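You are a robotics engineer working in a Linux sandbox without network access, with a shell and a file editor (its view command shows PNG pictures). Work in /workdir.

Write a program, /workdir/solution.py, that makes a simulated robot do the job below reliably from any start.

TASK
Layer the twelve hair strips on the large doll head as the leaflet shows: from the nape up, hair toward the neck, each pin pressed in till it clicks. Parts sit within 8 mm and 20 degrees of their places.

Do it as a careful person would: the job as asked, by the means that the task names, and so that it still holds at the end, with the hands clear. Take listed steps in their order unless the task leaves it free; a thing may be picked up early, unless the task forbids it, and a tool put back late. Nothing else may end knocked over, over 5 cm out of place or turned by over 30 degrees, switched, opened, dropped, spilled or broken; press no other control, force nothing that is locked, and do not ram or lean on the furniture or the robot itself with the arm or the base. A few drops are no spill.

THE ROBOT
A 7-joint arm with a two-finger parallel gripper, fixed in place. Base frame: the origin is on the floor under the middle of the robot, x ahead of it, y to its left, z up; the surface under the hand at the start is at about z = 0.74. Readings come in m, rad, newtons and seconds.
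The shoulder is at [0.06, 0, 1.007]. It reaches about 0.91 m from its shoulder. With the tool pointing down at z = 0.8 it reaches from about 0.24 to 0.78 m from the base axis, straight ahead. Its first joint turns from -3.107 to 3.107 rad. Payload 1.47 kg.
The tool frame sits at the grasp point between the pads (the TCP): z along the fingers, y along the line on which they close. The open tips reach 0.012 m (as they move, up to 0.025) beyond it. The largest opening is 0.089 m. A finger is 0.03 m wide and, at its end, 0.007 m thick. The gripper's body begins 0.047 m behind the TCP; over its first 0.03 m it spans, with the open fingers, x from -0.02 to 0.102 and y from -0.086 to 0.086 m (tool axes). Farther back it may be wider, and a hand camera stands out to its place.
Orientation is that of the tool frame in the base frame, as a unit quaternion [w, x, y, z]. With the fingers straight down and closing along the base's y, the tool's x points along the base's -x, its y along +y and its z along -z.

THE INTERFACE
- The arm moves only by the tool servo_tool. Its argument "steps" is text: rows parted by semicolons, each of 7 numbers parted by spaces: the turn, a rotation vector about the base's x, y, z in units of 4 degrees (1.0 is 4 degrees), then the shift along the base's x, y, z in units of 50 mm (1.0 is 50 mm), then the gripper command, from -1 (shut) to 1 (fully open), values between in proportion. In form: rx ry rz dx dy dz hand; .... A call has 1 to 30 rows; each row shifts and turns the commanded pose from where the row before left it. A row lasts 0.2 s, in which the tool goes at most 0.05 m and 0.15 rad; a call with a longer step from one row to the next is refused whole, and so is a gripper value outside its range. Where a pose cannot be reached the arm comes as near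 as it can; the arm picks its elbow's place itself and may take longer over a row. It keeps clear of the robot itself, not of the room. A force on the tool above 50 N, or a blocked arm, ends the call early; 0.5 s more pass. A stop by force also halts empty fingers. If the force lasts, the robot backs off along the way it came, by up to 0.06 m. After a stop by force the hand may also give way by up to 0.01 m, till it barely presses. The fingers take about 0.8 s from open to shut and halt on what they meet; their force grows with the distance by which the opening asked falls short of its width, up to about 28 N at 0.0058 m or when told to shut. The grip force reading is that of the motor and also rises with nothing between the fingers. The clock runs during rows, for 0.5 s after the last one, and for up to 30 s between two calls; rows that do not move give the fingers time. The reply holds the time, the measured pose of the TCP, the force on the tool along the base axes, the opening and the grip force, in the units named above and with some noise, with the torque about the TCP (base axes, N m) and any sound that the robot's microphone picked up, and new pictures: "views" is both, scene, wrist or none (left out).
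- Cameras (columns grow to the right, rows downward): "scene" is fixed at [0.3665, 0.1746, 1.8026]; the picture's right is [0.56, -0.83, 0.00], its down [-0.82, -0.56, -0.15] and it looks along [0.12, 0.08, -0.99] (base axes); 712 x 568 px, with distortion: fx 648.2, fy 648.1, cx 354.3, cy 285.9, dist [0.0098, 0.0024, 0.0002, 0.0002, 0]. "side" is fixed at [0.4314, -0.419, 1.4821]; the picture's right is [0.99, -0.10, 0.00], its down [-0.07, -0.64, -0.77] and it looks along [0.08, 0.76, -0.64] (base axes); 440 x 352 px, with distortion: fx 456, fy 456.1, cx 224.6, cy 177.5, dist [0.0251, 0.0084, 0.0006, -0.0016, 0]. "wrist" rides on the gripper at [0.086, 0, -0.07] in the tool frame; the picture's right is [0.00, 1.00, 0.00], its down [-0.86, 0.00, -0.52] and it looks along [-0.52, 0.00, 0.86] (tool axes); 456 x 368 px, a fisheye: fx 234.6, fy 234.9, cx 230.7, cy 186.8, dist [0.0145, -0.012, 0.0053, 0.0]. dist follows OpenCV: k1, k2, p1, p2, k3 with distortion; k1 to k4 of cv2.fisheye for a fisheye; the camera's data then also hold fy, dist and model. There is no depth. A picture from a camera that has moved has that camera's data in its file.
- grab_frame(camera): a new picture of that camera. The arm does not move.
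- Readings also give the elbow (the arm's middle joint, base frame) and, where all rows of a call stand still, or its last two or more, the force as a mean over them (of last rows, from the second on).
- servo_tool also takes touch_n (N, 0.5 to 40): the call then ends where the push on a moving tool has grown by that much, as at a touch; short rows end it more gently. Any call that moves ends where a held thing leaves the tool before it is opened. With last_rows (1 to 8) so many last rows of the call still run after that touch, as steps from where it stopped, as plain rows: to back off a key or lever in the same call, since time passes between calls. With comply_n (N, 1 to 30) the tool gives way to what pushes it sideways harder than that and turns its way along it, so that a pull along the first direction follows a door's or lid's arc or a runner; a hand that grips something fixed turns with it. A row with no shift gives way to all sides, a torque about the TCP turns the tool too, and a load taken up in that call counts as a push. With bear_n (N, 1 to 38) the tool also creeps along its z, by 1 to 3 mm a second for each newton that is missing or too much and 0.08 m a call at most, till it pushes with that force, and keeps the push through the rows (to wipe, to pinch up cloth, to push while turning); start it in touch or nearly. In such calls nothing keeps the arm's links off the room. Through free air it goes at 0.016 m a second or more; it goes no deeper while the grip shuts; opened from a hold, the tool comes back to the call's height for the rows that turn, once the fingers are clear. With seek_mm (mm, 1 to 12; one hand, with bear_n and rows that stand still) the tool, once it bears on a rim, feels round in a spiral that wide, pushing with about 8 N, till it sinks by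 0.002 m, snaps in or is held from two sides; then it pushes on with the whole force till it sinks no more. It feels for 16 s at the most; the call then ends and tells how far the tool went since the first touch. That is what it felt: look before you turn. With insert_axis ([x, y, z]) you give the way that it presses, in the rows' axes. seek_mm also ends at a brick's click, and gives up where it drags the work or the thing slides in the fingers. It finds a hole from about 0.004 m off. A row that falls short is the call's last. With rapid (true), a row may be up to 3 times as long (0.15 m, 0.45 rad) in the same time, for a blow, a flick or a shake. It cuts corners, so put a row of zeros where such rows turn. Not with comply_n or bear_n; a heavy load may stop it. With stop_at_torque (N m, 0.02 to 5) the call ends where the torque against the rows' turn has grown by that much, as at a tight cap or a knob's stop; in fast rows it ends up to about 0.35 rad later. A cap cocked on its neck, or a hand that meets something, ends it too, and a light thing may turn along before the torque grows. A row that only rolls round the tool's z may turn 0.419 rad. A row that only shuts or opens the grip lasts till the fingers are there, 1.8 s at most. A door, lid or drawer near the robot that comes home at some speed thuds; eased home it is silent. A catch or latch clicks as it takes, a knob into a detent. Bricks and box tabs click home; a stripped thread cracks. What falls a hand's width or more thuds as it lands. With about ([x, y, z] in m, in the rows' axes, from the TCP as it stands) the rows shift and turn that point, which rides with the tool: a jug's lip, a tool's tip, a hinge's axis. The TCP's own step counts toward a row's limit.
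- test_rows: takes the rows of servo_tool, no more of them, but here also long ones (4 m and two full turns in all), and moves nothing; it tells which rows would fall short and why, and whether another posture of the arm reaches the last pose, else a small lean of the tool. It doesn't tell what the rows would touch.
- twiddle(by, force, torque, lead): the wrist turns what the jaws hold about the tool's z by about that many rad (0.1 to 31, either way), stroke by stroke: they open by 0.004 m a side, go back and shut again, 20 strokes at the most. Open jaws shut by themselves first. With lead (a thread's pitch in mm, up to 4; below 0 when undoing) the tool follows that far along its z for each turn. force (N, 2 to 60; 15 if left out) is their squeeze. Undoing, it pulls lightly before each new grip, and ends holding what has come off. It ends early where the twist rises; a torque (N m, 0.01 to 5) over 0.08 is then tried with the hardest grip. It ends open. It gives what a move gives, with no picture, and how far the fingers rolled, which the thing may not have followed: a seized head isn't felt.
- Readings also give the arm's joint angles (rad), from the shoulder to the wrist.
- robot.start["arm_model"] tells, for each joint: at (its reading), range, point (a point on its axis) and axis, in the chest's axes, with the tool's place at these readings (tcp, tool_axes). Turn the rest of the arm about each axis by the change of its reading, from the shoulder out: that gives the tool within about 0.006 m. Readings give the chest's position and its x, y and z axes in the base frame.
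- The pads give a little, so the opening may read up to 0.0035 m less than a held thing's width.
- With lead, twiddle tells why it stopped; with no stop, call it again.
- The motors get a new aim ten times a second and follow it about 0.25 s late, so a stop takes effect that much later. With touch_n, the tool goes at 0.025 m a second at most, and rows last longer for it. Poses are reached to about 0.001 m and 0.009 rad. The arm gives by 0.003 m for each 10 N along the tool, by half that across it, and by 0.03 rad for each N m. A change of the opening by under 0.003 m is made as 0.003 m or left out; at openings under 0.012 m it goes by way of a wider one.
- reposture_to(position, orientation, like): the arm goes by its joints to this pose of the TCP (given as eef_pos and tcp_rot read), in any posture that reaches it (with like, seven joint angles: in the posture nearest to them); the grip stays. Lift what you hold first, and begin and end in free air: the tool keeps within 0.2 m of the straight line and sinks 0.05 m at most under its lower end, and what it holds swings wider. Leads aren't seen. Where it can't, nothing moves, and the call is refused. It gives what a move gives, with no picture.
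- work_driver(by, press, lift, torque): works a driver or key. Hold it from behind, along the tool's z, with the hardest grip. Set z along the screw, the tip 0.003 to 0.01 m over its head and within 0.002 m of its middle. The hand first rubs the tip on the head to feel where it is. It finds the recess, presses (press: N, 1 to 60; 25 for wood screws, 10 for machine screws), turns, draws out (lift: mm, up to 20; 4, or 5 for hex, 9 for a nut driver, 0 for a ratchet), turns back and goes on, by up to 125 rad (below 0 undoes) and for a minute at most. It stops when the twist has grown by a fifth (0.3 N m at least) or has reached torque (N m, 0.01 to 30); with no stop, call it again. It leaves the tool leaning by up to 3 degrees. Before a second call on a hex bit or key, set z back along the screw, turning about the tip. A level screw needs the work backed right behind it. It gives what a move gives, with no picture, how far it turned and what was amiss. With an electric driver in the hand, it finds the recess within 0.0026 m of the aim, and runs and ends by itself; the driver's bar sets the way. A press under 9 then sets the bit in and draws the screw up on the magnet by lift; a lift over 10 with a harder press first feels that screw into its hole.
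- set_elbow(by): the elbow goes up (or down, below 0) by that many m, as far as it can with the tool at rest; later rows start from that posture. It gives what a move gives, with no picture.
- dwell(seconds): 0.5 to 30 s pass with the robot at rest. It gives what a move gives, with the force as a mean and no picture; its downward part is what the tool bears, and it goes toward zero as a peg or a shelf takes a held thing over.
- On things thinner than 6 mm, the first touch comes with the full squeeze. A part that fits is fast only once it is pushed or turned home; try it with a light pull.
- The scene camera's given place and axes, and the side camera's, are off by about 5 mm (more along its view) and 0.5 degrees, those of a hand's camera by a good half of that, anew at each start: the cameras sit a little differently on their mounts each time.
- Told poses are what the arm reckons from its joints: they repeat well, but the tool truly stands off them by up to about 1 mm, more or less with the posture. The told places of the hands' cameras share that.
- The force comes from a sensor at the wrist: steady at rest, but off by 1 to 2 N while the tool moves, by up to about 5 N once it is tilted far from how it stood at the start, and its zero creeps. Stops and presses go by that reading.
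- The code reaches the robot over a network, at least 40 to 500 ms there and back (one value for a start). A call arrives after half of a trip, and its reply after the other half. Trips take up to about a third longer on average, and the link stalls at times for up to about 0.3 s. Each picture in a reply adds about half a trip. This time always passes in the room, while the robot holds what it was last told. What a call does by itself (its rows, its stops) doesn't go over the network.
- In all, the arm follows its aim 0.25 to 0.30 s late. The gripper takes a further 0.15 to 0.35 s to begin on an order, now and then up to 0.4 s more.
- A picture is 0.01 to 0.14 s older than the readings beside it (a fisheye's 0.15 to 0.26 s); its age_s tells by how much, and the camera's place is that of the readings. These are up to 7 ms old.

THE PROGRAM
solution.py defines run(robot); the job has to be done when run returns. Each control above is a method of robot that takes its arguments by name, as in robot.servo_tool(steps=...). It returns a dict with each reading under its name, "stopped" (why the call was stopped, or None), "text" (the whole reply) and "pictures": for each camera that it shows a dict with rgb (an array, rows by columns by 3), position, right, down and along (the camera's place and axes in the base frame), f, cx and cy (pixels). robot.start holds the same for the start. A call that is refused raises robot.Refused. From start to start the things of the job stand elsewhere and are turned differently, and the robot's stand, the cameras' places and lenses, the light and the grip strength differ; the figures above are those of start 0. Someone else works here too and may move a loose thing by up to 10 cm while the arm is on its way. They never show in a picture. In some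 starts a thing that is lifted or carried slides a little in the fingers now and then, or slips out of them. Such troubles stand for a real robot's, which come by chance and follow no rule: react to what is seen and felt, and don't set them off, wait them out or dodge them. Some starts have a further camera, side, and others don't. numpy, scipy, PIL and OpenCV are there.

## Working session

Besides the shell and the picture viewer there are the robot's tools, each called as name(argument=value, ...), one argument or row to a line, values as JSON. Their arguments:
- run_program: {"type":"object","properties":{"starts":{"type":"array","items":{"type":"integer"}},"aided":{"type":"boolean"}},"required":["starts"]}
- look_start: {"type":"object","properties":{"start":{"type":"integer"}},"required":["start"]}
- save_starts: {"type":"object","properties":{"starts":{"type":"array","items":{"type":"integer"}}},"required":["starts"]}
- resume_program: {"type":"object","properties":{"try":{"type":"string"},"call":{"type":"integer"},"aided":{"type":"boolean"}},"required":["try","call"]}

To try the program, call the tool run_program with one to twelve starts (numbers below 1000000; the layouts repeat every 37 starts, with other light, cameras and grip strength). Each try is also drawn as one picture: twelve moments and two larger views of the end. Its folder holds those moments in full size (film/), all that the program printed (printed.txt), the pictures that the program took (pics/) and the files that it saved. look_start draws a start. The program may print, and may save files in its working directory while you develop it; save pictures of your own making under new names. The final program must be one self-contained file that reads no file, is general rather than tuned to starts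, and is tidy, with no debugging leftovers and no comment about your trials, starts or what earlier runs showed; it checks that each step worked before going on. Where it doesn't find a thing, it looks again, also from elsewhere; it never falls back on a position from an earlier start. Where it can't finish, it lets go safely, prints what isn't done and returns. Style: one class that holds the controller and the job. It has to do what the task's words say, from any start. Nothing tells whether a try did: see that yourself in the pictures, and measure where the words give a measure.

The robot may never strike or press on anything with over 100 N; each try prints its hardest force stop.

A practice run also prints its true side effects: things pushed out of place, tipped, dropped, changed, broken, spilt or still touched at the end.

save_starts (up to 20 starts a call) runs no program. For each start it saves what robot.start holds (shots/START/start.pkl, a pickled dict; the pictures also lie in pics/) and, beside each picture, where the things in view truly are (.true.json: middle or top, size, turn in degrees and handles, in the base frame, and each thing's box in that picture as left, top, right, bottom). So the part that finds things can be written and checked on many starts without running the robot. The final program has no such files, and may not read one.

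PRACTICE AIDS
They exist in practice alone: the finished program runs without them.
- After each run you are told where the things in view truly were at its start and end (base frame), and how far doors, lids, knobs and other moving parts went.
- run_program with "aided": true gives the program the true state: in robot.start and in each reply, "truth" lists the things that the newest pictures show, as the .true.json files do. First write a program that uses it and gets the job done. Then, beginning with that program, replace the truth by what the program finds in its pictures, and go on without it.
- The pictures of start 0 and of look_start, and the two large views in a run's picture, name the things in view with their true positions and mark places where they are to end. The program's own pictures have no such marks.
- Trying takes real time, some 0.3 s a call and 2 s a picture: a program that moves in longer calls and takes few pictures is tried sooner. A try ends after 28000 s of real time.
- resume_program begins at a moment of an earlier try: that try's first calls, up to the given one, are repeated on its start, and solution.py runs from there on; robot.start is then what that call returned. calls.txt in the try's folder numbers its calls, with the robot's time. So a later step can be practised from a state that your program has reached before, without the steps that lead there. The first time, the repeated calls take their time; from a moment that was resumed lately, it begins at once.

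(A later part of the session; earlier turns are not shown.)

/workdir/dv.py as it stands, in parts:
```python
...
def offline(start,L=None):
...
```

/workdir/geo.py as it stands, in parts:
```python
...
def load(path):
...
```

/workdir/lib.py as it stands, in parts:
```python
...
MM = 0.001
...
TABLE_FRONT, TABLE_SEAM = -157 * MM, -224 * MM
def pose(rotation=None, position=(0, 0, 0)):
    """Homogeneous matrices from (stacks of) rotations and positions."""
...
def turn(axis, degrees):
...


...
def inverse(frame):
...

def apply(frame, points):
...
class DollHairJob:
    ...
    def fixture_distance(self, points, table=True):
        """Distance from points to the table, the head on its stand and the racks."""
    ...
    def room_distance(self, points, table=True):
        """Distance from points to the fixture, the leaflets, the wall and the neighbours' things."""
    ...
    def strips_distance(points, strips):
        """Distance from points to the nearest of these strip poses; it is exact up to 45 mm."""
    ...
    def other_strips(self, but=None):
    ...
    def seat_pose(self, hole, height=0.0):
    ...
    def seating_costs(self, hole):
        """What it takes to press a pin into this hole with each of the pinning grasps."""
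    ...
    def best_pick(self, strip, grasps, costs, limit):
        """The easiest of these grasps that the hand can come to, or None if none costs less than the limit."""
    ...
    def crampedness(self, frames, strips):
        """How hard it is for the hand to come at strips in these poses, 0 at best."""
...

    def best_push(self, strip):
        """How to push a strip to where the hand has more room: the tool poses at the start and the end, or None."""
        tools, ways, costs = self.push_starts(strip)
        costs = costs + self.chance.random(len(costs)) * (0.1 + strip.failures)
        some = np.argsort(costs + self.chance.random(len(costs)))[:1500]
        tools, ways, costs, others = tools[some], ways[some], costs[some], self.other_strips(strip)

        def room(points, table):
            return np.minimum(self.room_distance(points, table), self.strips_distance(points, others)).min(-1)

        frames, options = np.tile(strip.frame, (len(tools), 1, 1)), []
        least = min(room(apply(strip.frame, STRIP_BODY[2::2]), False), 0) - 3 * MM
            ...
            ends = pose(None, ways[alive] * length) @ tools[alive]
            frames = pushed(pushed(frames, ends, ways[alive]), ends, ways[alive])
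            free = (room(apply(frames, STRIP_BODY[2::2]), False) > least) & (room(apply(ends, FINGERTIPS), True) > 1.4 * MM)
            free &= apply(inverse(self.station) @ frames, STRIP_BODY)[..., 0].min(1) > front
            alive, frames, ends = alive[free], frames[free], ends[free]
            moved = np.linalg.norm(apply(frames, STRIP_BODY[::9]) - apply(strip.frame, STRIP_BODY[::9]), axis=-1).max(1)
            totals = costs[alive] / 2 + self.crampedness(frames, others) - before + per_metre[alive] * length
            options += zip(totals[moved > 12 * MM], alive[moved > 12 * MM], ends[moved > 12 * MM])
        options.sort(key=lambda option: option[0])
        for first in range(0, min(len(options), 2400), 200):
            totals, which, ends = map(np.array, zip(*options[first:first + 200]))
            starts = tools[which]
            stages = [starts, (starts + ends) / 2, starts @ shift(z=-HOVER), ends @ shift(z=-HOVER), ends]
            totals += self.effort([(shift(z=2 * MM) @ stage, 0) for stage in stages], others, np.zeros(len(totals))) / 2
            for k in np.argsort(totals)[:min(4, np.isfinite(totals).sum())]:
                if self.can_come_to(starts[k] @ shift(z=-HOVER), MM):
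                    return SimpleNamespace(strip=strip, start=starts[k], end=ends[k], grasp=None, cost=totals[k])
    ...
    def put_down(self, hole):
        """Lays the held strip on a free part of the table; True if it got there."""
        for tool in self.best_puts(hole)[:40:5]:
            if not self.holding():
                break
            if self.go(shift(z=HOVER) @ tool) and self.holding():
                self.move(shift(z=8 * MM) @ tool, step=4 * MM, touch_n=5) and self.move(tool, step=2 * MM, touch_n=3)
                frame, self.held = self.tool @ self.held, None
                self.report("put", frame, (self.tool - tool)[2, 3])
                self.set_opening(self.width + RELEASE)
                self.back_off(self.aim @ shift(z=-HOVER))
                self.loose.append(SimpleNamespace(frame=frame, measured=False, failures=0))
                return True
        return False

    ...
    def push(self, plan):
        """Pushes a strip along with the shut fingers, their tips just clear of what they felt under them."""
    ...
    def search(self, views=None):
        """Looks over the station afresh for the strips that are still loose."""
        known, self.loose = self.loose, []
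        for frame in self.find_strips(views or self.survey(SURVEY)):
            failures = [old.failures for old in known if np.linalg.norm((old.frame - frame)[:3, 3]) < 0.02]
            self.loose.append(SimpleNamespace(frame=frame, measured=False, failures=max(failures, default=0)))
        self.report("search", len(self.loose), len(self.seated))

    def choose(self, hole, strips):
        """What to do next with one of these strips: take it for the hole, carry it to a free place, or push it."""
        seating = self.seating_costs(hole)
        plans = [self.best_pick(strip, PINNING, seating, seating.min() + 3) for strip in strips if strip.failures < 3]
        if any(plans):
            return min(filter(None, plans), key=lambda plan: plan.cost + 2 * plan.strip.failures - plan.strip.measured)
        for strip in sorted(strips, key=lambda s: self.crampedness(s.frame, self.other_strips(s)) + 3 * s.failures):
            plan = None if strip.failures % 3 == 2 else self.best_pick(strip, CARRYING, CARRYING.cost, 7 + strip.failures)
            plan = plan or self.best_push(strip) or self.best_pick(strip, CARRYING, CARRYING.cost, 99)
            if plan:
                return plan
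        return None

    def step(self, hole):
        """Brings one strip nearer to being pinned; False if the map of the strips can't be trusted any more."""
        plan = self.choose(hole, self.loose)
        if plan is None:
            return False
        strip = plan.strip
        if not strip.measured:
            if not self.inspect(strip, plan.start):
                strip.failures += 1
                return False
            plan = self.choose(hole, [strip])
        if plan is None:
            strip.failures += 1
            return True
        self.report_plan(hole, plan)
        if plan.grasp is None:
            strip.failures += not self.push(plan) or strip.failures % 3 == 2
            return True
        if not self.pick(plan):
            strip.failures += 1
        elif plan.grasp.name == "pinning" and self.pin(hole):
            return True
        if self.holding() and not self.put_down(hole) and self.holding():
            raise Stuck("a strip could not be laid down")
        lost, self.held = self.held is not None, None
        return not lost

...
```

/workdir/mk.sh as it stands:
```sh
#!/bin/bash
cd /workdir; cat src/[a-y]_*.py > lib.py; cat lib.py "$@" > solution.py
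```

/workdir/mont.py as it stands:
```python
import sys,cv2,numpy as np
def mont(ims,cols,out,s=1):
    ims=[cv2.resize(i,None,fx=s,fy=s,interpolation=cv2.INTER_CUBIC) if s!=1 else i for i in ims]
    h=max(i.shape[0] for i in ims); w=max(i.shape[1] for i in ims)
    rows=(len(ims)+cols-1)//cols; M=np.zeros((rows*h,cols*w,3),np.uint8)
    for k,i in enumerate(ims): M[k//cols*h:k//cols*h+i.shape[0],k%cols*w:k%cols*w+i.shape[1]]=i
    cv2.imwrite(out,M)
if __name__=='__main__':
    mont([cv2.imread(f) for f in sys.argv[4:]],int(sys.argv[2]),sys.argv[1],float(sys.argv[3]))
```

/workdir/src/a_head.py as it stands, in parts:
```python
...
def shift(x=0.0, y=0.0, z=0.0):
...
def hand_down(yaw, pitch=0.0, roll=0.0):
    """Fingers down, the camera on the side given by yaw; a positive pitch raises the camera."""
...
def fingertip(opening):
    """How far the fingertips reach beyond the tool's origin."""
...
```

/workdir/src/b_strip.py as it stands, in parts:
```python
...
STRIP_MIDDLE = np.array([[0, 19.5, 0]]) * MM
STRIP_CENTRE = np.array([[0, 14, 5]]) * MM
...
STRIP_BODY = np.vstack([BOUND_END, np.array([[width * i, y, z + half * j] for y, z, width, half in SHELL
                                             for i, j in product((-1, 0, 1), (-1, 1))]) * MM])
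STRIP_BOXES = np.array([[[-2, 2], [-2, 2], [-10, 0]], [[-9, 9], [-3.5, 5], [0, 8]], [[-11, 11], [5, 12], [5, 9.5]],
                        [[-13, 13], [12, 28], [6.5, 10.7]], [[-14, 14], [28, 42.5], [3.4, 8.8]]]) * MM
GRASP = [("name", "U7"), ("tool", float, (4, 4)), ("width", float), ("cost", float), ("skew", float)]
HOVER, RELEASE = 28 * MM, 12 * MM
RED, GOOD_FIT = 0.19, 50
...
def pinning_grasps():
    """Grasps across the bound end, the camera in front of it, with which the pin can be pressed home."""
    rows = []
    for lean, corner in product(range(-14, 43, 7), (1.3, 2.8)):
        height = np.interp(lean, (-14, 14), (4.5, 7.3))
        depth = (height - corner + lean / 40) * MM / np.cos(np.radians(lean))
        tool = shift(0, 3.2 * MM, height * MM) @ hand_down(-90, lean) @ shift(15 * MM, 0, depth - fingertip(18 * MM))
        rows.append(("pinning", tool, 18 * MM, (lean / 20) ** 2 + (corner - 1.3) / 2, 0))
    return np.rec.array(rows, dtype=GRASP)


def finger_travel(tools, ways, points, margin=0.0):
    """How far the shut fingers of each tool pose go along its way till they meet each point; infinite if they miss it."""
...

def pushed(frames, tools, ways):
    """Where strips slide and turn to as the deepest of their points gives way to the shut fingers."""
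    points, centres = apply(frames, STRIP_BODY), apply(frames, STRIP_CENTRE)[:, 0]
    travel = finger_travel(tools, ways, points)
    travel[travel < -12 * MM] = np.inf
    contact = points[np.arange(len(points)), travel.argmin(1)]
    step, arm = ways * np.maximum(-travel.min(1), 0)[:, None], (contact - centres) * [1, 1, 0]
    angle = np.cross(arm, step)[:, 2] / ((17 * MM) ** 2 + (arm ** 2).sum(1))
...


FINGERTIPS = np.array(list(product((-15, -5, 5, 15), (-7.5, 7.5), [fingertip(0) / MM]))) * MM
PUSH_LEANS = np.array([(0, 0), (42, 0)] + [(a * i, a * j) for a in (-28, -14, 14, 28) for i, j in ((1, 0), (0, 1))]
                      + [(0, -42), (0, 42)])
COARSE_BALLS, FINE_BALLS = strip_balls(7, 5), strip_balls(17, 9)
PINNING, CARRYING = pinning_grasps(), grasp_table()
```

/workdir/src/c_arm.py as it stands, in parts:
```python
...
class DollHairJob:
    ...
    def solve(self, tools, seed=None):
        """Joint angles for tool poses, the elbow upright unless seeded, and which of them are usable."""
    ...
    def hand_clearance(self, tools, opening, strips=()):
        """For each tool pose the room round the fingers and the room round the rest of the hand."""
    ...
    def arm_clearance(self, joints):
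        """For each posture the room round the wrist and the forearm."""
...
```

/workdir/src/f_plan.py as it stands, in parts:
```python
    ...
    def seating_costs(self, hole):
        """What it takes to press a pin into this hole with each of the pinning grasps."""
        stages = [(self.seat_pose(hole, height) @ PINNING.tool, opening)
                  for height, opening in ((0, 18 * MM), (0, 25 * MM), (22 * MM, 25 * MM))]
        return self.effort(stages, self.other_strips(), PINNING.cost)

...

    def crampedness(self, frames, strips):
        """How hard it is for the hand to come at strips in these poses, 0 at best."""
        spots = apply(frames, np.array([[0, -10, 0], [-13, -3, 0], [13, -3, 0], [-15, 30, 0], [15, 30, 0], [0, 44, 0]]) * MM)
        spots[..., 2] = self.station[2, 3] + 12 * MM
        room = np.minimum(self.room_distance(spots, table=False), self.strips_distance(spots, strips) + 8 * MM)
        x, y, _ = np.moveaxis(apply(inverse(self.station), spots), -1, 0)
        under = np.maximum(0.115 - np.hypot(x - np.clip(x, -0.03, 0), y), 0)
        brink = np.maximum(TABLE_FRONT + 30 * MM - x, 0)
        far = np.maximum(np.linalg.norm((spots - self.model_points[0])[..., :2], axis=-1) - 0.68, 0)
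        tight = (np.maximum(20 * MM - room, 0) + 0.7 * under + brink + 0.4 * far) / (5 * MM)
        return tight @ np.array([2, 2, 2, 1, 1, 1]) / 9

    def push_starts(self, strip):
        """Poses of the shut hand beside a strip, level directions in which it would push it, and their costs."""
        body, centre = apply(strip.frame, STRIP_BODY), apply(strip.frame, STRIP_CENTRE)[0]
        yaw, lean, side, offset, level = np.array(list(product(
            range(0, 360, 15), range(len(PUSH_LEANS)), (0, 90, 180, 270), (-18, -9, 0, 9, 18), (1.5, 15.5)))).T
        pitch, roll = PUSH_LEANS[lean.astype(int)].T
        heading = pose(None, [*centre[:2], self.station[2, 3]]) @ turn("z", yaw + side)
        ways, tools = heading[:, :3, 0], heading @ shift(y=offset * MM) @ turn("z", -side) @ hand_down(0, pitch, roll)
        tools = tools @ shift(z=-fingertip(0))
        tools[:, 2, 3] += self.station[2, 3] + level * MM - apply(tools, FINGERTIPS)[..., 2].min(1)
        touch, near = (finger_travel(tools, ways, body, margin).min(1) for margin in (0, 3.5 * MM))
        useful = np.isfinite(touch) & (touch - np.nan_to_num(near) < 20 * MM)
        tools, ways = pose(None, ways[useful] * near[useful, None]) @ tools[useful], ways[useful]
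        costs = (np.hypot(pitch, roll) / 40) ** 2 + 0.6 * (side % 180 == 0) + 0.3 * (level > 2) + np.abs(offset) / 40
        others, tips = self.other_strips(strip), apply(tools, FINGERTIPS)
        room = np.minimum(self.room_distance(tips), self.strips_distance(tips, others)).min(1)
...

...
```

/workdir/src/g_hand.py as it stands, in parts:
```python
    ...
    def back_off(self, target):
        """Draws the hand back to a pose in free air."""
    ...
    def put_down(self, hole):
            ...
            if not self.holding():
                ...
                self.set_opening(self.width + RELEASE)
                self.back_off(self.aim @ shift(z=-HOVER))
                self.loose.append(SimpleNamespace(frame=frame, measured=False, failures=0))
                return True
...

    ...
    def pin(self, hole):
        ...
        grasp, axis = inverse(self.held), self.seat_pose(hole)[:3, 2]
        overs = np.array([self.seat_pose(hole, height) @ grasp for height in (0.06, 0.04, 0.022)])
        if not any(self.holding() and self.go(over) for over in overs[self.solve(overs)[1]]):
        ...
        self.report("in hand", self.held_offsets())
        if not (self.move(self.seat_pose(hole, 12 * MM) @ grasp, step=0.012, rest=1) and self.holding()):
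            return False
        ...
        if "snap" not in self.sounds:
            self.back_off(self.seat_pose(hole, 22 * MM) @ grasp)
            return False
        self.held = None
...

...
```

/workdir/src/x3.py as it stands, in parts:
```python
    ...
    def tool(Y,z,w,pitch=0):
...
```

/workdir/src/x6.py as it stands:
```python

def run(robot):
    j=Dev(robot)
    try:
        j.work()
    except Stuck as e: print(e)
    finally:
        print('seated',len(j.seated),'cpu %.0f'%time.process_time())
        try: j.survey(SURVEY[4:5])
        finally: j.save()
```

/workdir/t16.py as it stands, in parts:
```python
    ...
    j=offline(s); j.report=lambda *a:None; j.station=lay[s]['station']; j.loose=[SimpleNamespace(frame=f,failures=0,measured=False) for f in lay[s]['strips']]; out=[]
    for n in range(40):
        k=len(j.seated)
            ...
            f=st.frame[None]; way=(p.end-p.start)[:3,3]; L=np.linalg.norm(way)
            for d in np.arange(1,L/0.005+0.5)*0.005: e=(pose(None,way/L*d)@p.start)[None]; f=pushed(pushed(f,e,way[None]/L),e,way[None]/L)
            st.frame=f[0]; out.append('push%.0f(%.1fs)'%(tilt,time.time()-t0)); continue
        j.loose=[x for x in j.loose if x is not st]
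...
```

```bash
cd /workdir && python - <<'E'
p='src/b_strip.py'; s=open(p).read()
a=s.index("def pushed"); b=s.index("FINGERTIPS =")
s=s[:a]+'''def give_way(frames, contacts, steps):
    """Where lying strips slide and turn to as a point of each is made to take a level step."""
    arms = (contacts - apply(frames, STRIP_CENTRE)[:, 0]) * [1, 1, 0]
    angles = np.cross(arms, steps)[:, 2] / ((17 * MM) ** 2 + (arms ** 2).sum(1))
    return pose(None, contacts + steps) @ turn("z", np.degrees(angles)) @ pose(None, -contacts) @ frames


'''+s[b:]
open(p,'w').write(s)
p='src/f_plan.py'; s=open(p).read()
s=s.replace('''    def best_push(self''','''    def pushed(self, frames, tools, ways):
        """Where strips get to between the shut fingers and the fixture; and how far the fingers still reach into them."""
        each, aside = np.arange(len(frames)), MM * np.array([[1, 0, 0], [0, 1, 0], [-1, 0, 0], [0, -1, 0]])
        for _ in range(2):
            points = apply(frames, STRIP_BODY)
            travel = finger_travel(tools, ways, points)
            travel[travel < -12 * MM] = np.inf
            depths = np.maximum(-travel.min(1), 0)
            frames = give_way(frames, points[each, travel.argmin(1)], ways * depths[:, None])
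            points = apply(frames, STRIP_RIM)
            gaps = self.fixture_distance(points + [0, 0, 1.5 * MM], table=False)
            contacts = points[each, gaps.argmin(1)]
            normals = self.fixture_distance(contacts[:, None] + aside, table=False) @ aside / (2 * MM * MM)
            frames = give_way(frames, contacts, normals * np.maximum(-gaps.min(1), 0)[:, None])
        return frames, depths

    def best_push(self''')
a=s.index("        def room(points, table)"); b=s.index("        options.sort")
s=s[:a]+'''        frames, options, alive = np.tile(strip.frame, (len(tools), 1, 1)), [], np.arange(len(tools))
        rim, before = apply(strip.frame, STRIP_RIM), self.crampedness(strip.frame, others)
        front = min(apply(inverse(self.station), rim)[:, 0].min() - MM, TABLE_FRONT + 18 * MM)
        apart = min(self.strips_distance(rim, others).min(), 0) - 3 * MM
        per_metre = np.where(apply(tools, FINGERTIPS)[..., 2].min(1) > self.station[2, 3] + 8 * MM, 25, 6)
        for length in np.arange(1, 25) * 5 * MM:
            ends = pose(None, ways[alive] * length) @ tools[alive]
            frames, depths = self.pushed(frames, ends, ways[alive])
            points, tips = apply(frames, STRIP_RIM), apply(ends, FINGERTIPS)
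            free = (depths < 3.5 * MM) & (self.room_distance(points, table=False).min(1) > -4 * MM)
            free &= (self.room_distance(tips).min(1) > 1.4 * MM) & (self.strips_distance(tips, others).min(1) > MM)
            free &= self.strips_distance(points, others).min(1) > apart
            free &= apply(inverse(self.station), points)[..., 0].min(1) > front
            moved = np.linalg.norm(points - rim, axis=-1).max(1)[free] > 12 * MM
            alive, frames, ends = alive[free], frames[free], ends[free]
            totals = costs[alive] / 2 + self.crampedness(frames, others) - before + per_metre[alive] * length
            options += zip(totals[moved], alive[moved], ends[moved])
'''+s[b:]
s=s.replace("(0.1 + strip.failures)","(0.1 + 0.5 * strip.pushes)")
open(p,'w').write(s)
p='src/b_strip.py'; s=open(p).read()
s=s.replace("STRIP_BOXES = ","STRIP_RIM = STRIP_BODY[[0, 2, 4, 10, 12, 20, 24, 32, 36, 44, 48, 56, 58, 60]]\nSTRIP_BOXES = ",1)
open(p,'w').write(s)
p='src/g_hand.py'; s=open(p).read()
s=s.replace("measured=False, failures=0)","measured=False, failures=0, pushes=0)")
open(p,'w').write(s)
p='src/h_job.py'; s=open(p).read()
s=s.replace('''            failures = [old.failures for old in known if np.linalg.norm((old.frame - frame)[:3, 3]) < 0.02]
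            self.loose.append(SimpleNamespace(frame=frame, measured=False, failures=max(failures, default=0)))''','''            failures, pushes = max([(0, 0)] + [(old.failures, old.pushes) for old in known
                                               if np.linalg.norm((old.frame - frame)[:3, 3]) < 0.03])
            self.loose.append(SimpleNamespace(frame=frame, measured=False, failures=failures, pushes=pushes))''')
a=s.index("        plans = [self.best_pick"); b=s.index("            if plan:\n")
s=s[:a]+'''        plans = [self.best_pick(strip, PINNING, seating, seating.min() + 3) for strip in strips if strip.failures < 2]
        if any(plans):
            return min(filter(None, plans), key=lambda plan: plan.cost + 2 * plan.strip.failures - plan.strip.measured)
        for strip in sorted(strips, key=lambda s: self.crampedness(s.frame, self.other_strips(s)) + 2 * (s.failures + s.pushes)):
            least = CARRYING.cost[(strip.frame @ CARRYING.tool)[:, 2, 2] < -0.8].min()
            plan = self.best_pick(strip, CARRYING, CARRYING.cost, least + 4.5 + strip.pushes) if strip.failures < 3 else None
            plan = plan or self.best_push(strip) or self.best_pick(strip, CARRYING, CARRYING.cost, 99)
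'''+s[b:]
s=s.replace('''            strip.failures += not self.push(plan) or strip.failures % 3 == 2
''','''            strip.failures, strip.pushes = 0 if self.push(plan) else strip.failures, strip.pushes + 1
''')
open(p,'w').write(s)
s=open('t16.py').read()
s=s.replace("failures=0","failures=0,pushes=0").replace("f=pushed(pushed(f,e,way[None]/L),e,way[None]/L)","f=j.pushed(f,e,way[None]/L)[0]")
s=s.replace("st.frame=f[0]; out.append('push%.0f(%.1fs)'%(tilt,time.time()-t0)); continue","w=lambda f:'%d,%d'%tuple(apply(inverse(j.station)@f,STRIP_MIDDLE)[0,:2]*1e3); out.append('push%.0f(%s>%s %.0fs)'%(tilt,w(st.frame),w(f[0]),time.time()-t0)); st.frame=f[0]; st.pushes+=1; continue").replace("range(40)","range(30)")
open('t16.py','w').write(s)
E
./mk.sh src/dev.py src/x6.py; python -c "
from lib import *
print((STRIP_RIM*1e3).round(1).tolist())"; OMP_NUM_THREADS=1 python t16.py 18 20 & OMP_NUM_THREADS=1 python t16.py 28 24; wait
```

```text
[[0.0, 0.0, -10.3], [-9.0, -3.5, 0.0], [-9.0, 3.5, 0.0], [9.0, -3.5, 0.0], [9.0, 3.5, 0.0], [-11.0, 10.0, 6.5], [11.0, 10.0, 6.5], [-13.1, 21.0, 7.9], [13.1, 21.0, 7.9], [-13.6, 33.0, 5.0], [13.6, 33.0, 5.0], [-14.0, 42.3, 3.5], [0.0, 42.3, 3.5], [14.0, 42.3, 3.5]]
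L28 0:0 1:7 2:7 3:0 4:7 5:14 6:21 [47>12 length0 c2.8 0.6s+0.8s] 7:0 [18>9 end0 c1.7 0.6s+0.7s] 8:0 push18(61,88>132,77 4s) 9:7 push18(-2,-92>103,-94 3s) [18>9 end14 c4.5 0.6s+1.4s] 10:0 push171(-55,86>-112,73 3s) [171>92 hair0 c14.1 0.6s+1.0s] [75>12 length0 c3.2 0.5s+0.7s] 11:0
L24 0:0 1:7 2:7 3:0 4:0 [18>9 end0 c0.5 1.6s+1.0s] 5:0 [18>9 hair0 c1.9 1.3s+1.0s] 6:0 [18>9 hair0 c1.9 0.9s+0.8s] 7:0 push58(18,-99>114,-73 5s) [58>9 length0 c2.1 0.8s+0.7s] 8:0 push18(-73,-67>-110,-60 3s) [18>9 end14 c3.1 1.2s+0.6s] 9:14 [18>9 end0 c1.1 1.0s+0.5s] 10:14 push171(190,67>125,29 4s) [171>85 hair0 c12.8 0.5s+0.6s] [75>13 length0 c2.5 0.6s+0.6s] 11:28
L18 0:0 1:7 2:14 3:7 4:-14 [47>12 length0 c3.2 1.0s+1.2s] [18>9 end0 c0.2 1.6s+0.7s] 5:0 [18>9 end0 c0.3 1.4s+0.7s] 6:0 [47>9 length0 c3.5 0.8s+0.6s] 7:0 push47(12,93>36,95 5s) push47(36,95>28,100 5s) push47(180,-86>102,-85 5s) push47(102,-85>94,-82 6s) push47(94,-82>102,-77 6s) push47(102,-77>93,-74 5s) push47(28,100>42,97 5s) [18>9 end14 c1.8 1.1s+0.8s] 8:14 push47(93,-74>104,-67 5s) push47(42,97>53,95 5s) [47>13 length0 c3.8 0.8s+0.6s] 9:14 push47(53,95>58,86 5s) push18(133,210>43,199 4s) 10:21 push47(58,86>49,90 5s) push47(49,90>60,88 5s)
L20 0:0 1:7 2:7 3:0 4:7 5:14 6:7 [18>9 end14 c3.9 0.5s+1.0s] 7:0 [18>9 end14 c2.7 0.8s+0.7s] 8:0 [18>9 end14 c2.3 0.9s+1.0s] 9:0 push47(3,90>101,70 4s) [47>9 length14 c4.6 0.5s+0.7s] 10:0 push18(-78,-63>-105,-72 3s) [18>9 end0 c0.4 0.7s+0.8s] 11:0
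```

```bash
cd /workdir && cat > t25.py <<'E'
from dv import *
lay=pickle.load(open('lay.pkl','rb')); s=18
j=offline(s); j.station=lay[s]['station']; j.seated=list(range(7)); f0=lay[s]['strips'][11]
for (x,y) in ((102,-85),(104,-67),(130,-50)):
  for yaw in range(0,360,45):
    c=apply(f0,STRIP_MIDDLE)[0]; tgt=apply(j.station,np.array([[x,y,0]])*MM)[0]; f=shift(tgt[0],tgt[1])@turn('z',yaw)@shift(-c[0],-c[1])@f0
    st=SimpleNamespace(frame=f,failures=0,pushes=0); j.loose=[st]; G=inverse(j.station)@f
    q=j.best_pick(st,CARRYING,CARRYING.cost,99); least=CARRYING.cost[(f @ CARRYING.tool)[:, 2, 2] < -0.8].min()
    print(x,y,'hair %.0f'%np.degrees(np.arctan2(G[1,1],G[0,1])),'%.1f'%least,q and '%s %d base %.1f tot %.1f hand %.0f %.0f'%(q.grasp.name,q.grasp.skew,q.grasp.cost,q.cost,np.degrees(np.arcsin(q.start[2,0])),np.degrees(np.arcsin(q.start[2,1]))))
E
OMP_NUM_THREADS=1 python t25.py
```

```text
102 -85 hair -104 1.4 faces 28 base 10.5 tot 12.5 hand -14 16
102 -85 hair -59 1.4 faces 28 base 11.1 tot 12.6 hand 14 16
102 -85 hair -14 1.4 length 0 base 2.0 tot 2.1 hand 54 1
102 -85 hair 31 1.4 length 14 base 3.9 tot 4.0 hand 17 -3
102 -85 hair 76 1.4 faces 28 base 10.8 tot 10.8 hand -8 -15
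102 -85 hair 121 1.4 faces 28 base 10.7 tot 10.8 hand 3 -15
102 -85 hair 166 1.4 length 0 base 2.2 tot 2.8 hand 21 -1
102 -85 hair -149 1.4 length 14 base 3.5 tot 4.5 hand 10 -1
104 -67 hair -104 1.4 length 0 base 3.6 tot 4.3 hand 9 1
104 -67 hair -59 1.4 length 28 base 5.2 tot 5.6 hand 9 -3
104 -67 hair -14 1.4 length 0 base 2.0 tot 2.1 hand 54 1
104 -67 hair 31 1.4 length 0 base 2.4 tot 2.4 hand -17 -1
104 -67 hair 76 1.4 length 0 base 3.0 tot 3.1 hand 6 -1
104 -67 hair 121 1.4 length 14 base 3.6 tot 3.6 hand -2 -1
104 -67 hair 166 1.4 length 0 base 3.2 tot 3.8 hand 21 -1
104 -67 hair -149 1.4 length 0 base 2.4 tot 3.6 hand 9 1
130 -50 hair -104 1.4 length 0 base 2.4 tot 2.8 hand 9 1
130 -50 hair -59 1.4 length 0 base 2.8 tot 2.8 hand -2 -1
130 -50 hair -14 1.4 length 0 base 2.0 tot 2.1 hand 54 1
130 -50 hair 31 1.4 length 0 base 2.4 tot 2.7 hand 9 1
130 -50 hair 76 1.4 length 0 base 3.0 tot 3.0 hand 6 -1
130 -50 hair 121 1.4 length 0 base 2.2 tot 2.8 hand 21 -1
130 -50 hair 166 1.4 length 0 base 2.2 tot 2.8 hand 21 -1
130 -50 hair -149 1.4 length 0 base 2.4 tot 2.4 hand 9 1
```

```bash
cd /workdir && python - <<'E'
p='src/f_plan.py'; s=open(p).read()
a=s.index("    def crampedness"); b=s.index("        touch, near = ")
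s=s[:a]+'''    def crampedness(self, frames, strips):
        """How hard it is for the hand to come at strips in these poses, 0 at best."""
        spots = apply(frames, np.array([[0, 19, 0], [-16, -12, 0], [16, -12, 0], [-14, 52, 0], [14, 52, 0]]) * MM)
        spots[..., 2] = self.station[2, 3] + 12 * MM
        room = np.minimum(self.room_distance(spots, table=False), self.strips_distance(spots, strips) + 6 * MM)
        x, y, _ = np.moveaxis(apply(inverse(self.station), spots), -1, 0)
        under = np.maximum(0.115 - np.hypot(x - np.clip(x, -0.03, 0), y), 0)
        brink = np.maximum(TABLE_FRONT + 20 * MM - x, 0)
        far = np.maximum(np.linalg.norm((spots - self.model_points[0])[..., :2], axis=-1) - 0.69, 0)
        tight = np.maximum(np.array([42, 12, 12, 12, 12]) * MM - room, 0) + 0.6 * under + brink + 0.3 * far
        return tight @ np.array([4, 1.5, 1.5, 1, 1]) / (40 * MM)

    def push_starts(self, strip):
        """Poses of the shut hand beside a strip, level directions in which it would push it, and their costs."""
        body, centre = apply(strip.frame, STRIP_BODY), apply(strip.frame, STRIP_CENTRE)[0]
        yaws, (pitch, roll) = np.repeat(np.arange(0, 360, 15), len(PUSH_LEANS)), np.tile(PUSH_LEANS.T, 24)
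        attitudes = hand_down(yaws, pitch, roll) @ shift(z=-fingertip(0))
        usable = self.solve(pose(None, centre) @ attitudes)[1]
        usable &= self.hand_clearance(pose(None, centre) @ attitudes, 0)[1] > -20 * MM
        which, side, offset, level = np.array(list(product(np.flatnonzero(usable), (0, 90, 180, 270),
                                                           (-18, -9, 0, 9, 18), (1.5, 15.5)))).reshape(-1, 4).T
        which = which.astype(int)
        heading = turn("z", yaws[which] + side)
        ways = heading[:, :3, 0]
        tools = pose(None, centre + heading[:, :3, 1] * offset[:, None] * MM) @ attitudes[which]
        tools[:, 2, 3] += self.station[2, 3] + level * MM - apply(tools, FINGERTIPS)[..., 2].min(1)
'''+s[b:]
s=s.replace("costs = (np.hypot(pitch, roll) / 40) ** 2 +","costs = (np.hypot(pitch, roll)[which] / 40) ** 2 +")
open(p,'w').write(s)
p='src/b_strip.py'; s=open(p).read()
a=s.index("PUSH_LEANS ="); b=s.index("COARSE_BALLS, FINE_BALLS =")
s=s[:a]+'''PUSH_LEANS = np.array([lean for lean in product((-28, -14, 0, 14, 28, 42), range(-42, 43, 14)) if np.hypot(*lean) < 45])
'''+s[b:]
open(p,'w').write(s)
E
./mk.sh src/dev.py src/x6.py; OMP_NUM_THREADS=1 python t16.py 18 10 & OMP_NUM_THREADS=1 python t16.py 36 16; wait
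```

```text
L36 0:0 1:7 2:7 3:0 4:0 5:21 [18>9 end0 c1.6 1.2s+1.1s] 6:0 push18(80,-58>140,-49 7s) 7:0 [18>9 hair0 c1.9 1.0s+1.7s] 8:0 push47(76,86>135,58 7s) [47>13 length0 c2.4 0.7s+1.0s] 9:0 [18>4 end14 c2.0 1.1s+1.1s] 10:0 push18(-52,83>-109,82 5s) [18>9 end0 c3.1 0.9s+1.9s] 11:0
L18 0:0 1:7 2:14 3:7 4:-14 [47>12 length0 c3.2 0.8s+1.0s] [18>9 end0 c0.2 1.1s+0.6s] 5:0 [18>9 end0 c0.3 1.0s+0.6s] 6:0 [47>9 length0 c3.5 0.7s+0.6s] 7:0 push47(12,93>102,54 4s) [47>13 length14 c4.6 0.9s+1.5s] 8:14 [18>9 end14 c1.8 1.4s+0.9s] 9:14 push47(180,-86>111,-70 6s) [47>13 length14 c5.5 0.6s+0.7s] 10:21 push18(133,210>18,216 4s) [18>9 end0 c1.3 0.8s+0.7s] [18>9 end0 c0.1 1.0s+1.0s] [18>9 end0 c0.1 0.8s+1.0s] [18>9 end0 c0.2 0.8s+0.8s] [18>9 end0 c0.2 1.1s+1.0s] [18>9 end0 c0.2 1.2s+1.1s] [18>9 end0 c0.2 1.3s+1.1s] [18>9 end0 c0.2 1.1s+1.0s] [18>9 end0 c0.2 1.2s+1.1s]
L16 0:0 1:7 2:7 3:0 4:14 5:-14 [18>9 hair0 c1.8 1.1s+1.9s] 6:0 [18>9 end0 c0.3 1.1s+1.4s] 7:0 [18>15 end0 c2.8 1.3s+1.0s] 8:0 push47(-43,94>-113,83 6s) [47>12 length0 c3.3 0.6s+1.0s] 9:14 push18(197,-192>95,-218 3s) 10:7 [47>9 length0 c2.5 0.5s+0.8s] 11:7
L10 0:0 1:7 2:7 3:0 4:-7 5:0 6:14 [18>9 hair0 c1.7 0.8s+1.3s] 7:0 [47>9 length0 c5.3 0.5s+0.7s] 8:0 [18>9 end0 c1.5 0.6s+0.8s] 9:14 [47>9 length0 c2.4 0.6s+0.9s] 10:0 push18(-31,92>-100,76 5s) [18>9 end14 c1.8 0.7s+1.0s] 11:0
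```

```bash
cd /workdir && cat > t15.py <<'E'
from dv import *
lay=pickle.load(open('lay.pkl','rb'))
lean=np.degrees(np.arctan2(-PINNING.tool[:,1,2],-PINNING.tool[:,2,2]))
for s in range(37):
    j=offline(s); j.station=lay[s]['station']; out=[]
    for k in range(12):
        j.seated=list(range(k)); c=j.seating_costs(k)
        if c.min()>1.2: out.append('%d:%.1f@%.0f'%(k,c.min(),lean[c.argmin()]))
    S=j.station; b=np.degrees(np.arctan2(S[1,3],S[0,3]-0.06))-np.degrees(np.arctan2(S[1,0],S[0,0]))
    if out: print(s,'r %.2f off %.0f'%(np.hypot(S[0,3]-0.06,S[1,3]),b),*out)
s=18; j=offline(s); j.station=lay[s]['station']
for k in (9,11):
  for h,o in ((0,18),(0,25),(22,25)):
    j.seated=list(range(k)); T=j.seat_pose(k,h*MM)@PINNING.tool[::2]; q,u=j.solve(T)
    print(k,h,o,u*1,q[:,3].round(2),*[(x*1e3).round(1) for x in j.hand_clearance(T,o*MM,j.other_strips())],(j.arm_clearance(q)*1e3).round())
E
OMP_NUM_THREADS=1 python t15.py
```

```text
0 r 0.53 off -12 9:1.2@21
3 r 0.57 off -6 9:2.1@28 11:1.2@21
6 r 0.54 off -17 9:2.1@28
11 r 0.57 off -44 6:1.2@21 9:inf@-14
12 r 0.51 off -24 9:1.2@21
17 r 0.51 off -24 9:1.2@21
18 r 0.60 off 24 10:1.2@21 11:inf@-14
19 r 0.57 off 9 11:2.1@28
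21 r 0.59 off -20 9:4.0@35
23 r 0.56 off -22 9:3.3@35
24 r 0.58 off 9 11:2.1@28
27 r 0.52 off -28 9:2.1@28
29 r 0.50 off -35 9:2.1@28
30 r 0.53 off -12 9:1.2@21
31 r 0.54 off 15 11:1.4@21
32 r 0.57 off -1 9:1.2@21 11:1.2@21
33 r 0.54 off 15 11:1.3@21
9 0 18 [0 0 0 1 1 1 1 1 1] [0.3  0.3  0.3  0.71 1.1  1.35 1.54 1.7  1.83] [1.5 3.3 4.1 4.  3.8 3.6 3.4 3.2 3.1] [33.3 35.  36.4 37.2 37.6 33.4 31.4 29.1 26.5] [161. 170. 178. 199. 202. 198. 194. 188. 183.]
9 0 25 [0 0 0 1 1 1 1 1 1] [0.3  0.3  0.3  0.71 1.1  1.35 1.54 1.7  1.83] [2.2 4.  4.8 4.6 4.4 4.2 4.  3.9 3.8] [34.2 35.9 37.2 38.1 38.5 34.  32.  29.7 27.2] [161. 170. 178. 199. 202. 198. 194. 188. 183.]
9 22 25 [0 0 0 0 1 1 1 1 1] [0.3  0.3  0.3  0.39 0.98 1.26 1.47 1.64 1.78] [23.2 25.6 25.9 26.1 26.1 25.9 25.8 25.6 25.5] [55.3 57.2 58.6 59.6 60.  59.9 59.2 58.  56.2] [175. 184. 192. 204. 222. 218. 212. 206. 199.]
11 0 18 [0 0 0 0 0 0 0 0 1] [0.3  0.3  0.3  0.3  0.3  0.3  0.3  0.26 0.81] [1.5 3.3 4.1 4.  3.8 3.6 3.4 3.2 3.1] [27.  28.2 29.3 29.8 29.8 28.8 27.6 26.3 24.6] [127. 135. 143. 150. 156. 161. 165. 166. 185.]
11 0 25 [0 0 0 0 0 0 0 0 1] [0.3  0.3  0.3  0.3  0.3  0.3  0.3  0.26 0.81] [2.2 3.1 3.8 4.5 4.4 4.2 4.  3.9 3.8] [27.3 28.4 29.5 29.8 29.6 28.6 27.5 26.1 24.4] [127. 135. 143. 150. 156. 161. 165. 166. 185.]
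11 22 25 [0 0 0 0 0 0 0 0 0] [0.3  0.3  0.3  0.3  0.3  0.3  0.3  0.3  0.39] [18.8 20.3 21.  20.8 20.6 20.4 20.3 20.3 20.4] [55.3 57.2 58.6 59.6 60.  59.9 59.2 58.  56.2] [140. 148. 155. 161. 166. 171. 175. 177. 184.]
```

```bash
cd /workdir && python - <<'E'
p='src/b_strip.py'; s=open(p).read()
s=s.replace("product(range(-14, 43, 7), (1.3, 2.8))","product(range(-14, 50, 7), (1.3, 2.8))")
open(p,'w').write(s)
p='src/f_plan.py'; s=open(p).read()
s=s.replace('''        stages = [(self.seat_pose(hole, height) @ PINNING.tool, opening)
                  for height, opening in ((0, 18 * MM), (0, 25 * MM), (22 * MM, 25 * MM))]
''','''        seated, poised = self.seat_pose(hole) @ PINNING.tool, self.seat_pose(hole, POISED) @ PINNING.tool
        stages = [(seated, 18 * MM), (seated, 25 * MM), (seated @ shift(z=-HOVER), 25 * MM), (poised, 18 * MM)]
''')
open(p,'w').write(s)
p='src/b_strip.py'; s=open(p).read()
s=s.replace("HOVER, RELEASE = 28 * MM, 12 * MM","HOVER, RELEASE, POISED = 28 * MM, 12 * MM, 12 * MM")
open(p,'w').write(s)
p='src/g_hand.py'; s=open(p).read()
s=s.replace("for height in (0.06, 0.04, 0.022)])","for height in (0.06, 0.04, 0.022, POISED)])").replace("self.seat_pose(hole, 12 * MM) @ grasp","self.seat_pose(hole, POISED) @ grasp")
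s=s.replace('''            self.back_off(self.seat_pose(hole, 22 * MM) @ grasp)
            return False''','''            self.back_off(self.seat_pose(hole, POISED) @ grasp)
            return False''').replace('''        self.back_off(self.seat_pose(hole, 22 * MM) @ grasp)
        self.seated''','''        self.back_off(self.aim @ shift(z=-HOVER))
        self.seated''')
open(p,'w').write(s)
E
./mk.sh src/dev.py src/x6.py; OMP_NUM_THREADS=1 python t15.py | head -19 | grep -v "1\.[0-9]@21$"; OMP_NUM_THREADS=1 python t16.py 18 & OMP_NUM_THREADS=1 python t16.py 11; wait
```

```text
11 r 0.57 off -44 9:6.4@49
18 r 0.60 off 24 10:1.2@21 11:4.9@42
19 r 0.57 off 9 11:2.1@28
21 r 0.59 off -20 9:3.4@35
23 r 0.56 off -22 9:2.5@28
24 r 0.58 off 9 11:2.1@28
9 0 18 [0 0 0 1 1 1 1 1 1 1] [0.3  0.3  0.3  0.71 1.1  1.35 1.54 1.7  1.83 1.93] [1.5 3.3 4.1 4.  3.8 3.6 3.4 3.2 3.1 3.1] [33.3 35.  36.4 37.2 37.6 33.4 31.4 29.1 26.5 23.6] [161. 170. 178. 199. 202. 198. 194. 188. 183. 177.]
9 0 25 [0 0 0 1 1 1 1 1 1 1] [0.3  0.3  0.3  0.71 1.1  1.35 1.54 1.7  1.83 1.93] [2.2 4.  4.8 4.6 4.4 4.2 4.  3.9 3.8 3.7] [34.2 35.9 37.2 38.1 38.5 34.  32.  29.7 27.2 24.4] [161. 170. 178. 199. 202. 198. 194. 188. 183. 177.]
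9 22 25 [0 0 0 0 1 1 1 1 1 1] [0.3  0.3  0.3  0.39 0.98 1.26 1.47 1.64 1.78 1.89] [23.2 25.6 25.9 26.1 26.1 25.9 25.8 25.6 25.5 25.4] [55.3 57.2 58.6 59.6 60.  59.9 59.2 58.  56.2 53.7] [175. 184. 192. 204. 222. 218. 212. 206. 199. 191.]
11 0 18 [0 0 0 0 0 0 0 0 1 1] [0.3  0.3  0.3  0.3  0.3  0.3  0.3  0.26 0.81 1.09] [1.5 3.3 4.1 4.  3.8 3.6 3.4 3.2 3.1 3.1] [27.  28.2 29.3 29.8 29.8 28.8 27.6 26.3 24.6 22.4] [127. 135. 143. 150. 156. 161. 165. 166. 185. 179.]
L11 0:0 1:7 2:7 3:0 4:-7 [171>119 length0 c11.7 1.1s+1.2s] [75>12 length0 c3.2 1.9s+1.2s] 5:0 6:28 [18>9 end0 c1.2 1.5s+1.2s] 7:0 [18>9 end0 c0.2 1.5s+1.7s] 8:0 push18(47,-92>92,-65 5s) [18>9 end0 c0.4 1.3s+1.2s] 9:49 push18(-68,-82>-108,-76 7s) [18>9 hair0 c2.3 1.4s+1.1s] 10:7 push18(-43,75>-107,74 6s) [18>9 end14 c1.8 1.2s+1.6s] 11:0
L18 0:0 1:7 2:14 3:7 4:-14 [47>12 length0 c3.2 1.6s+1.7s] [18>9 end0 c0.2 2.1s+0.9s] 5:0 [18>9 end0 c0.3 1.8s+1.1s] 6:0 [47>9 length0 c3.5 1.3s+1.1s] 7:0 push47(12,93>102,54 6s) [47>13 length14 c4.6 1.0s+1.8s] 8:14 [18>9 end14 c1.8 1.5s+1.0s] 9:14 push47(180,-86>111,-70 7s) [47>13 length14 c5.5 1.0s+0.9s] 10:21 push18(133,210>18,216 6s) [18>9 end0 c1.3 1.3s+0.9s] 11:42
```

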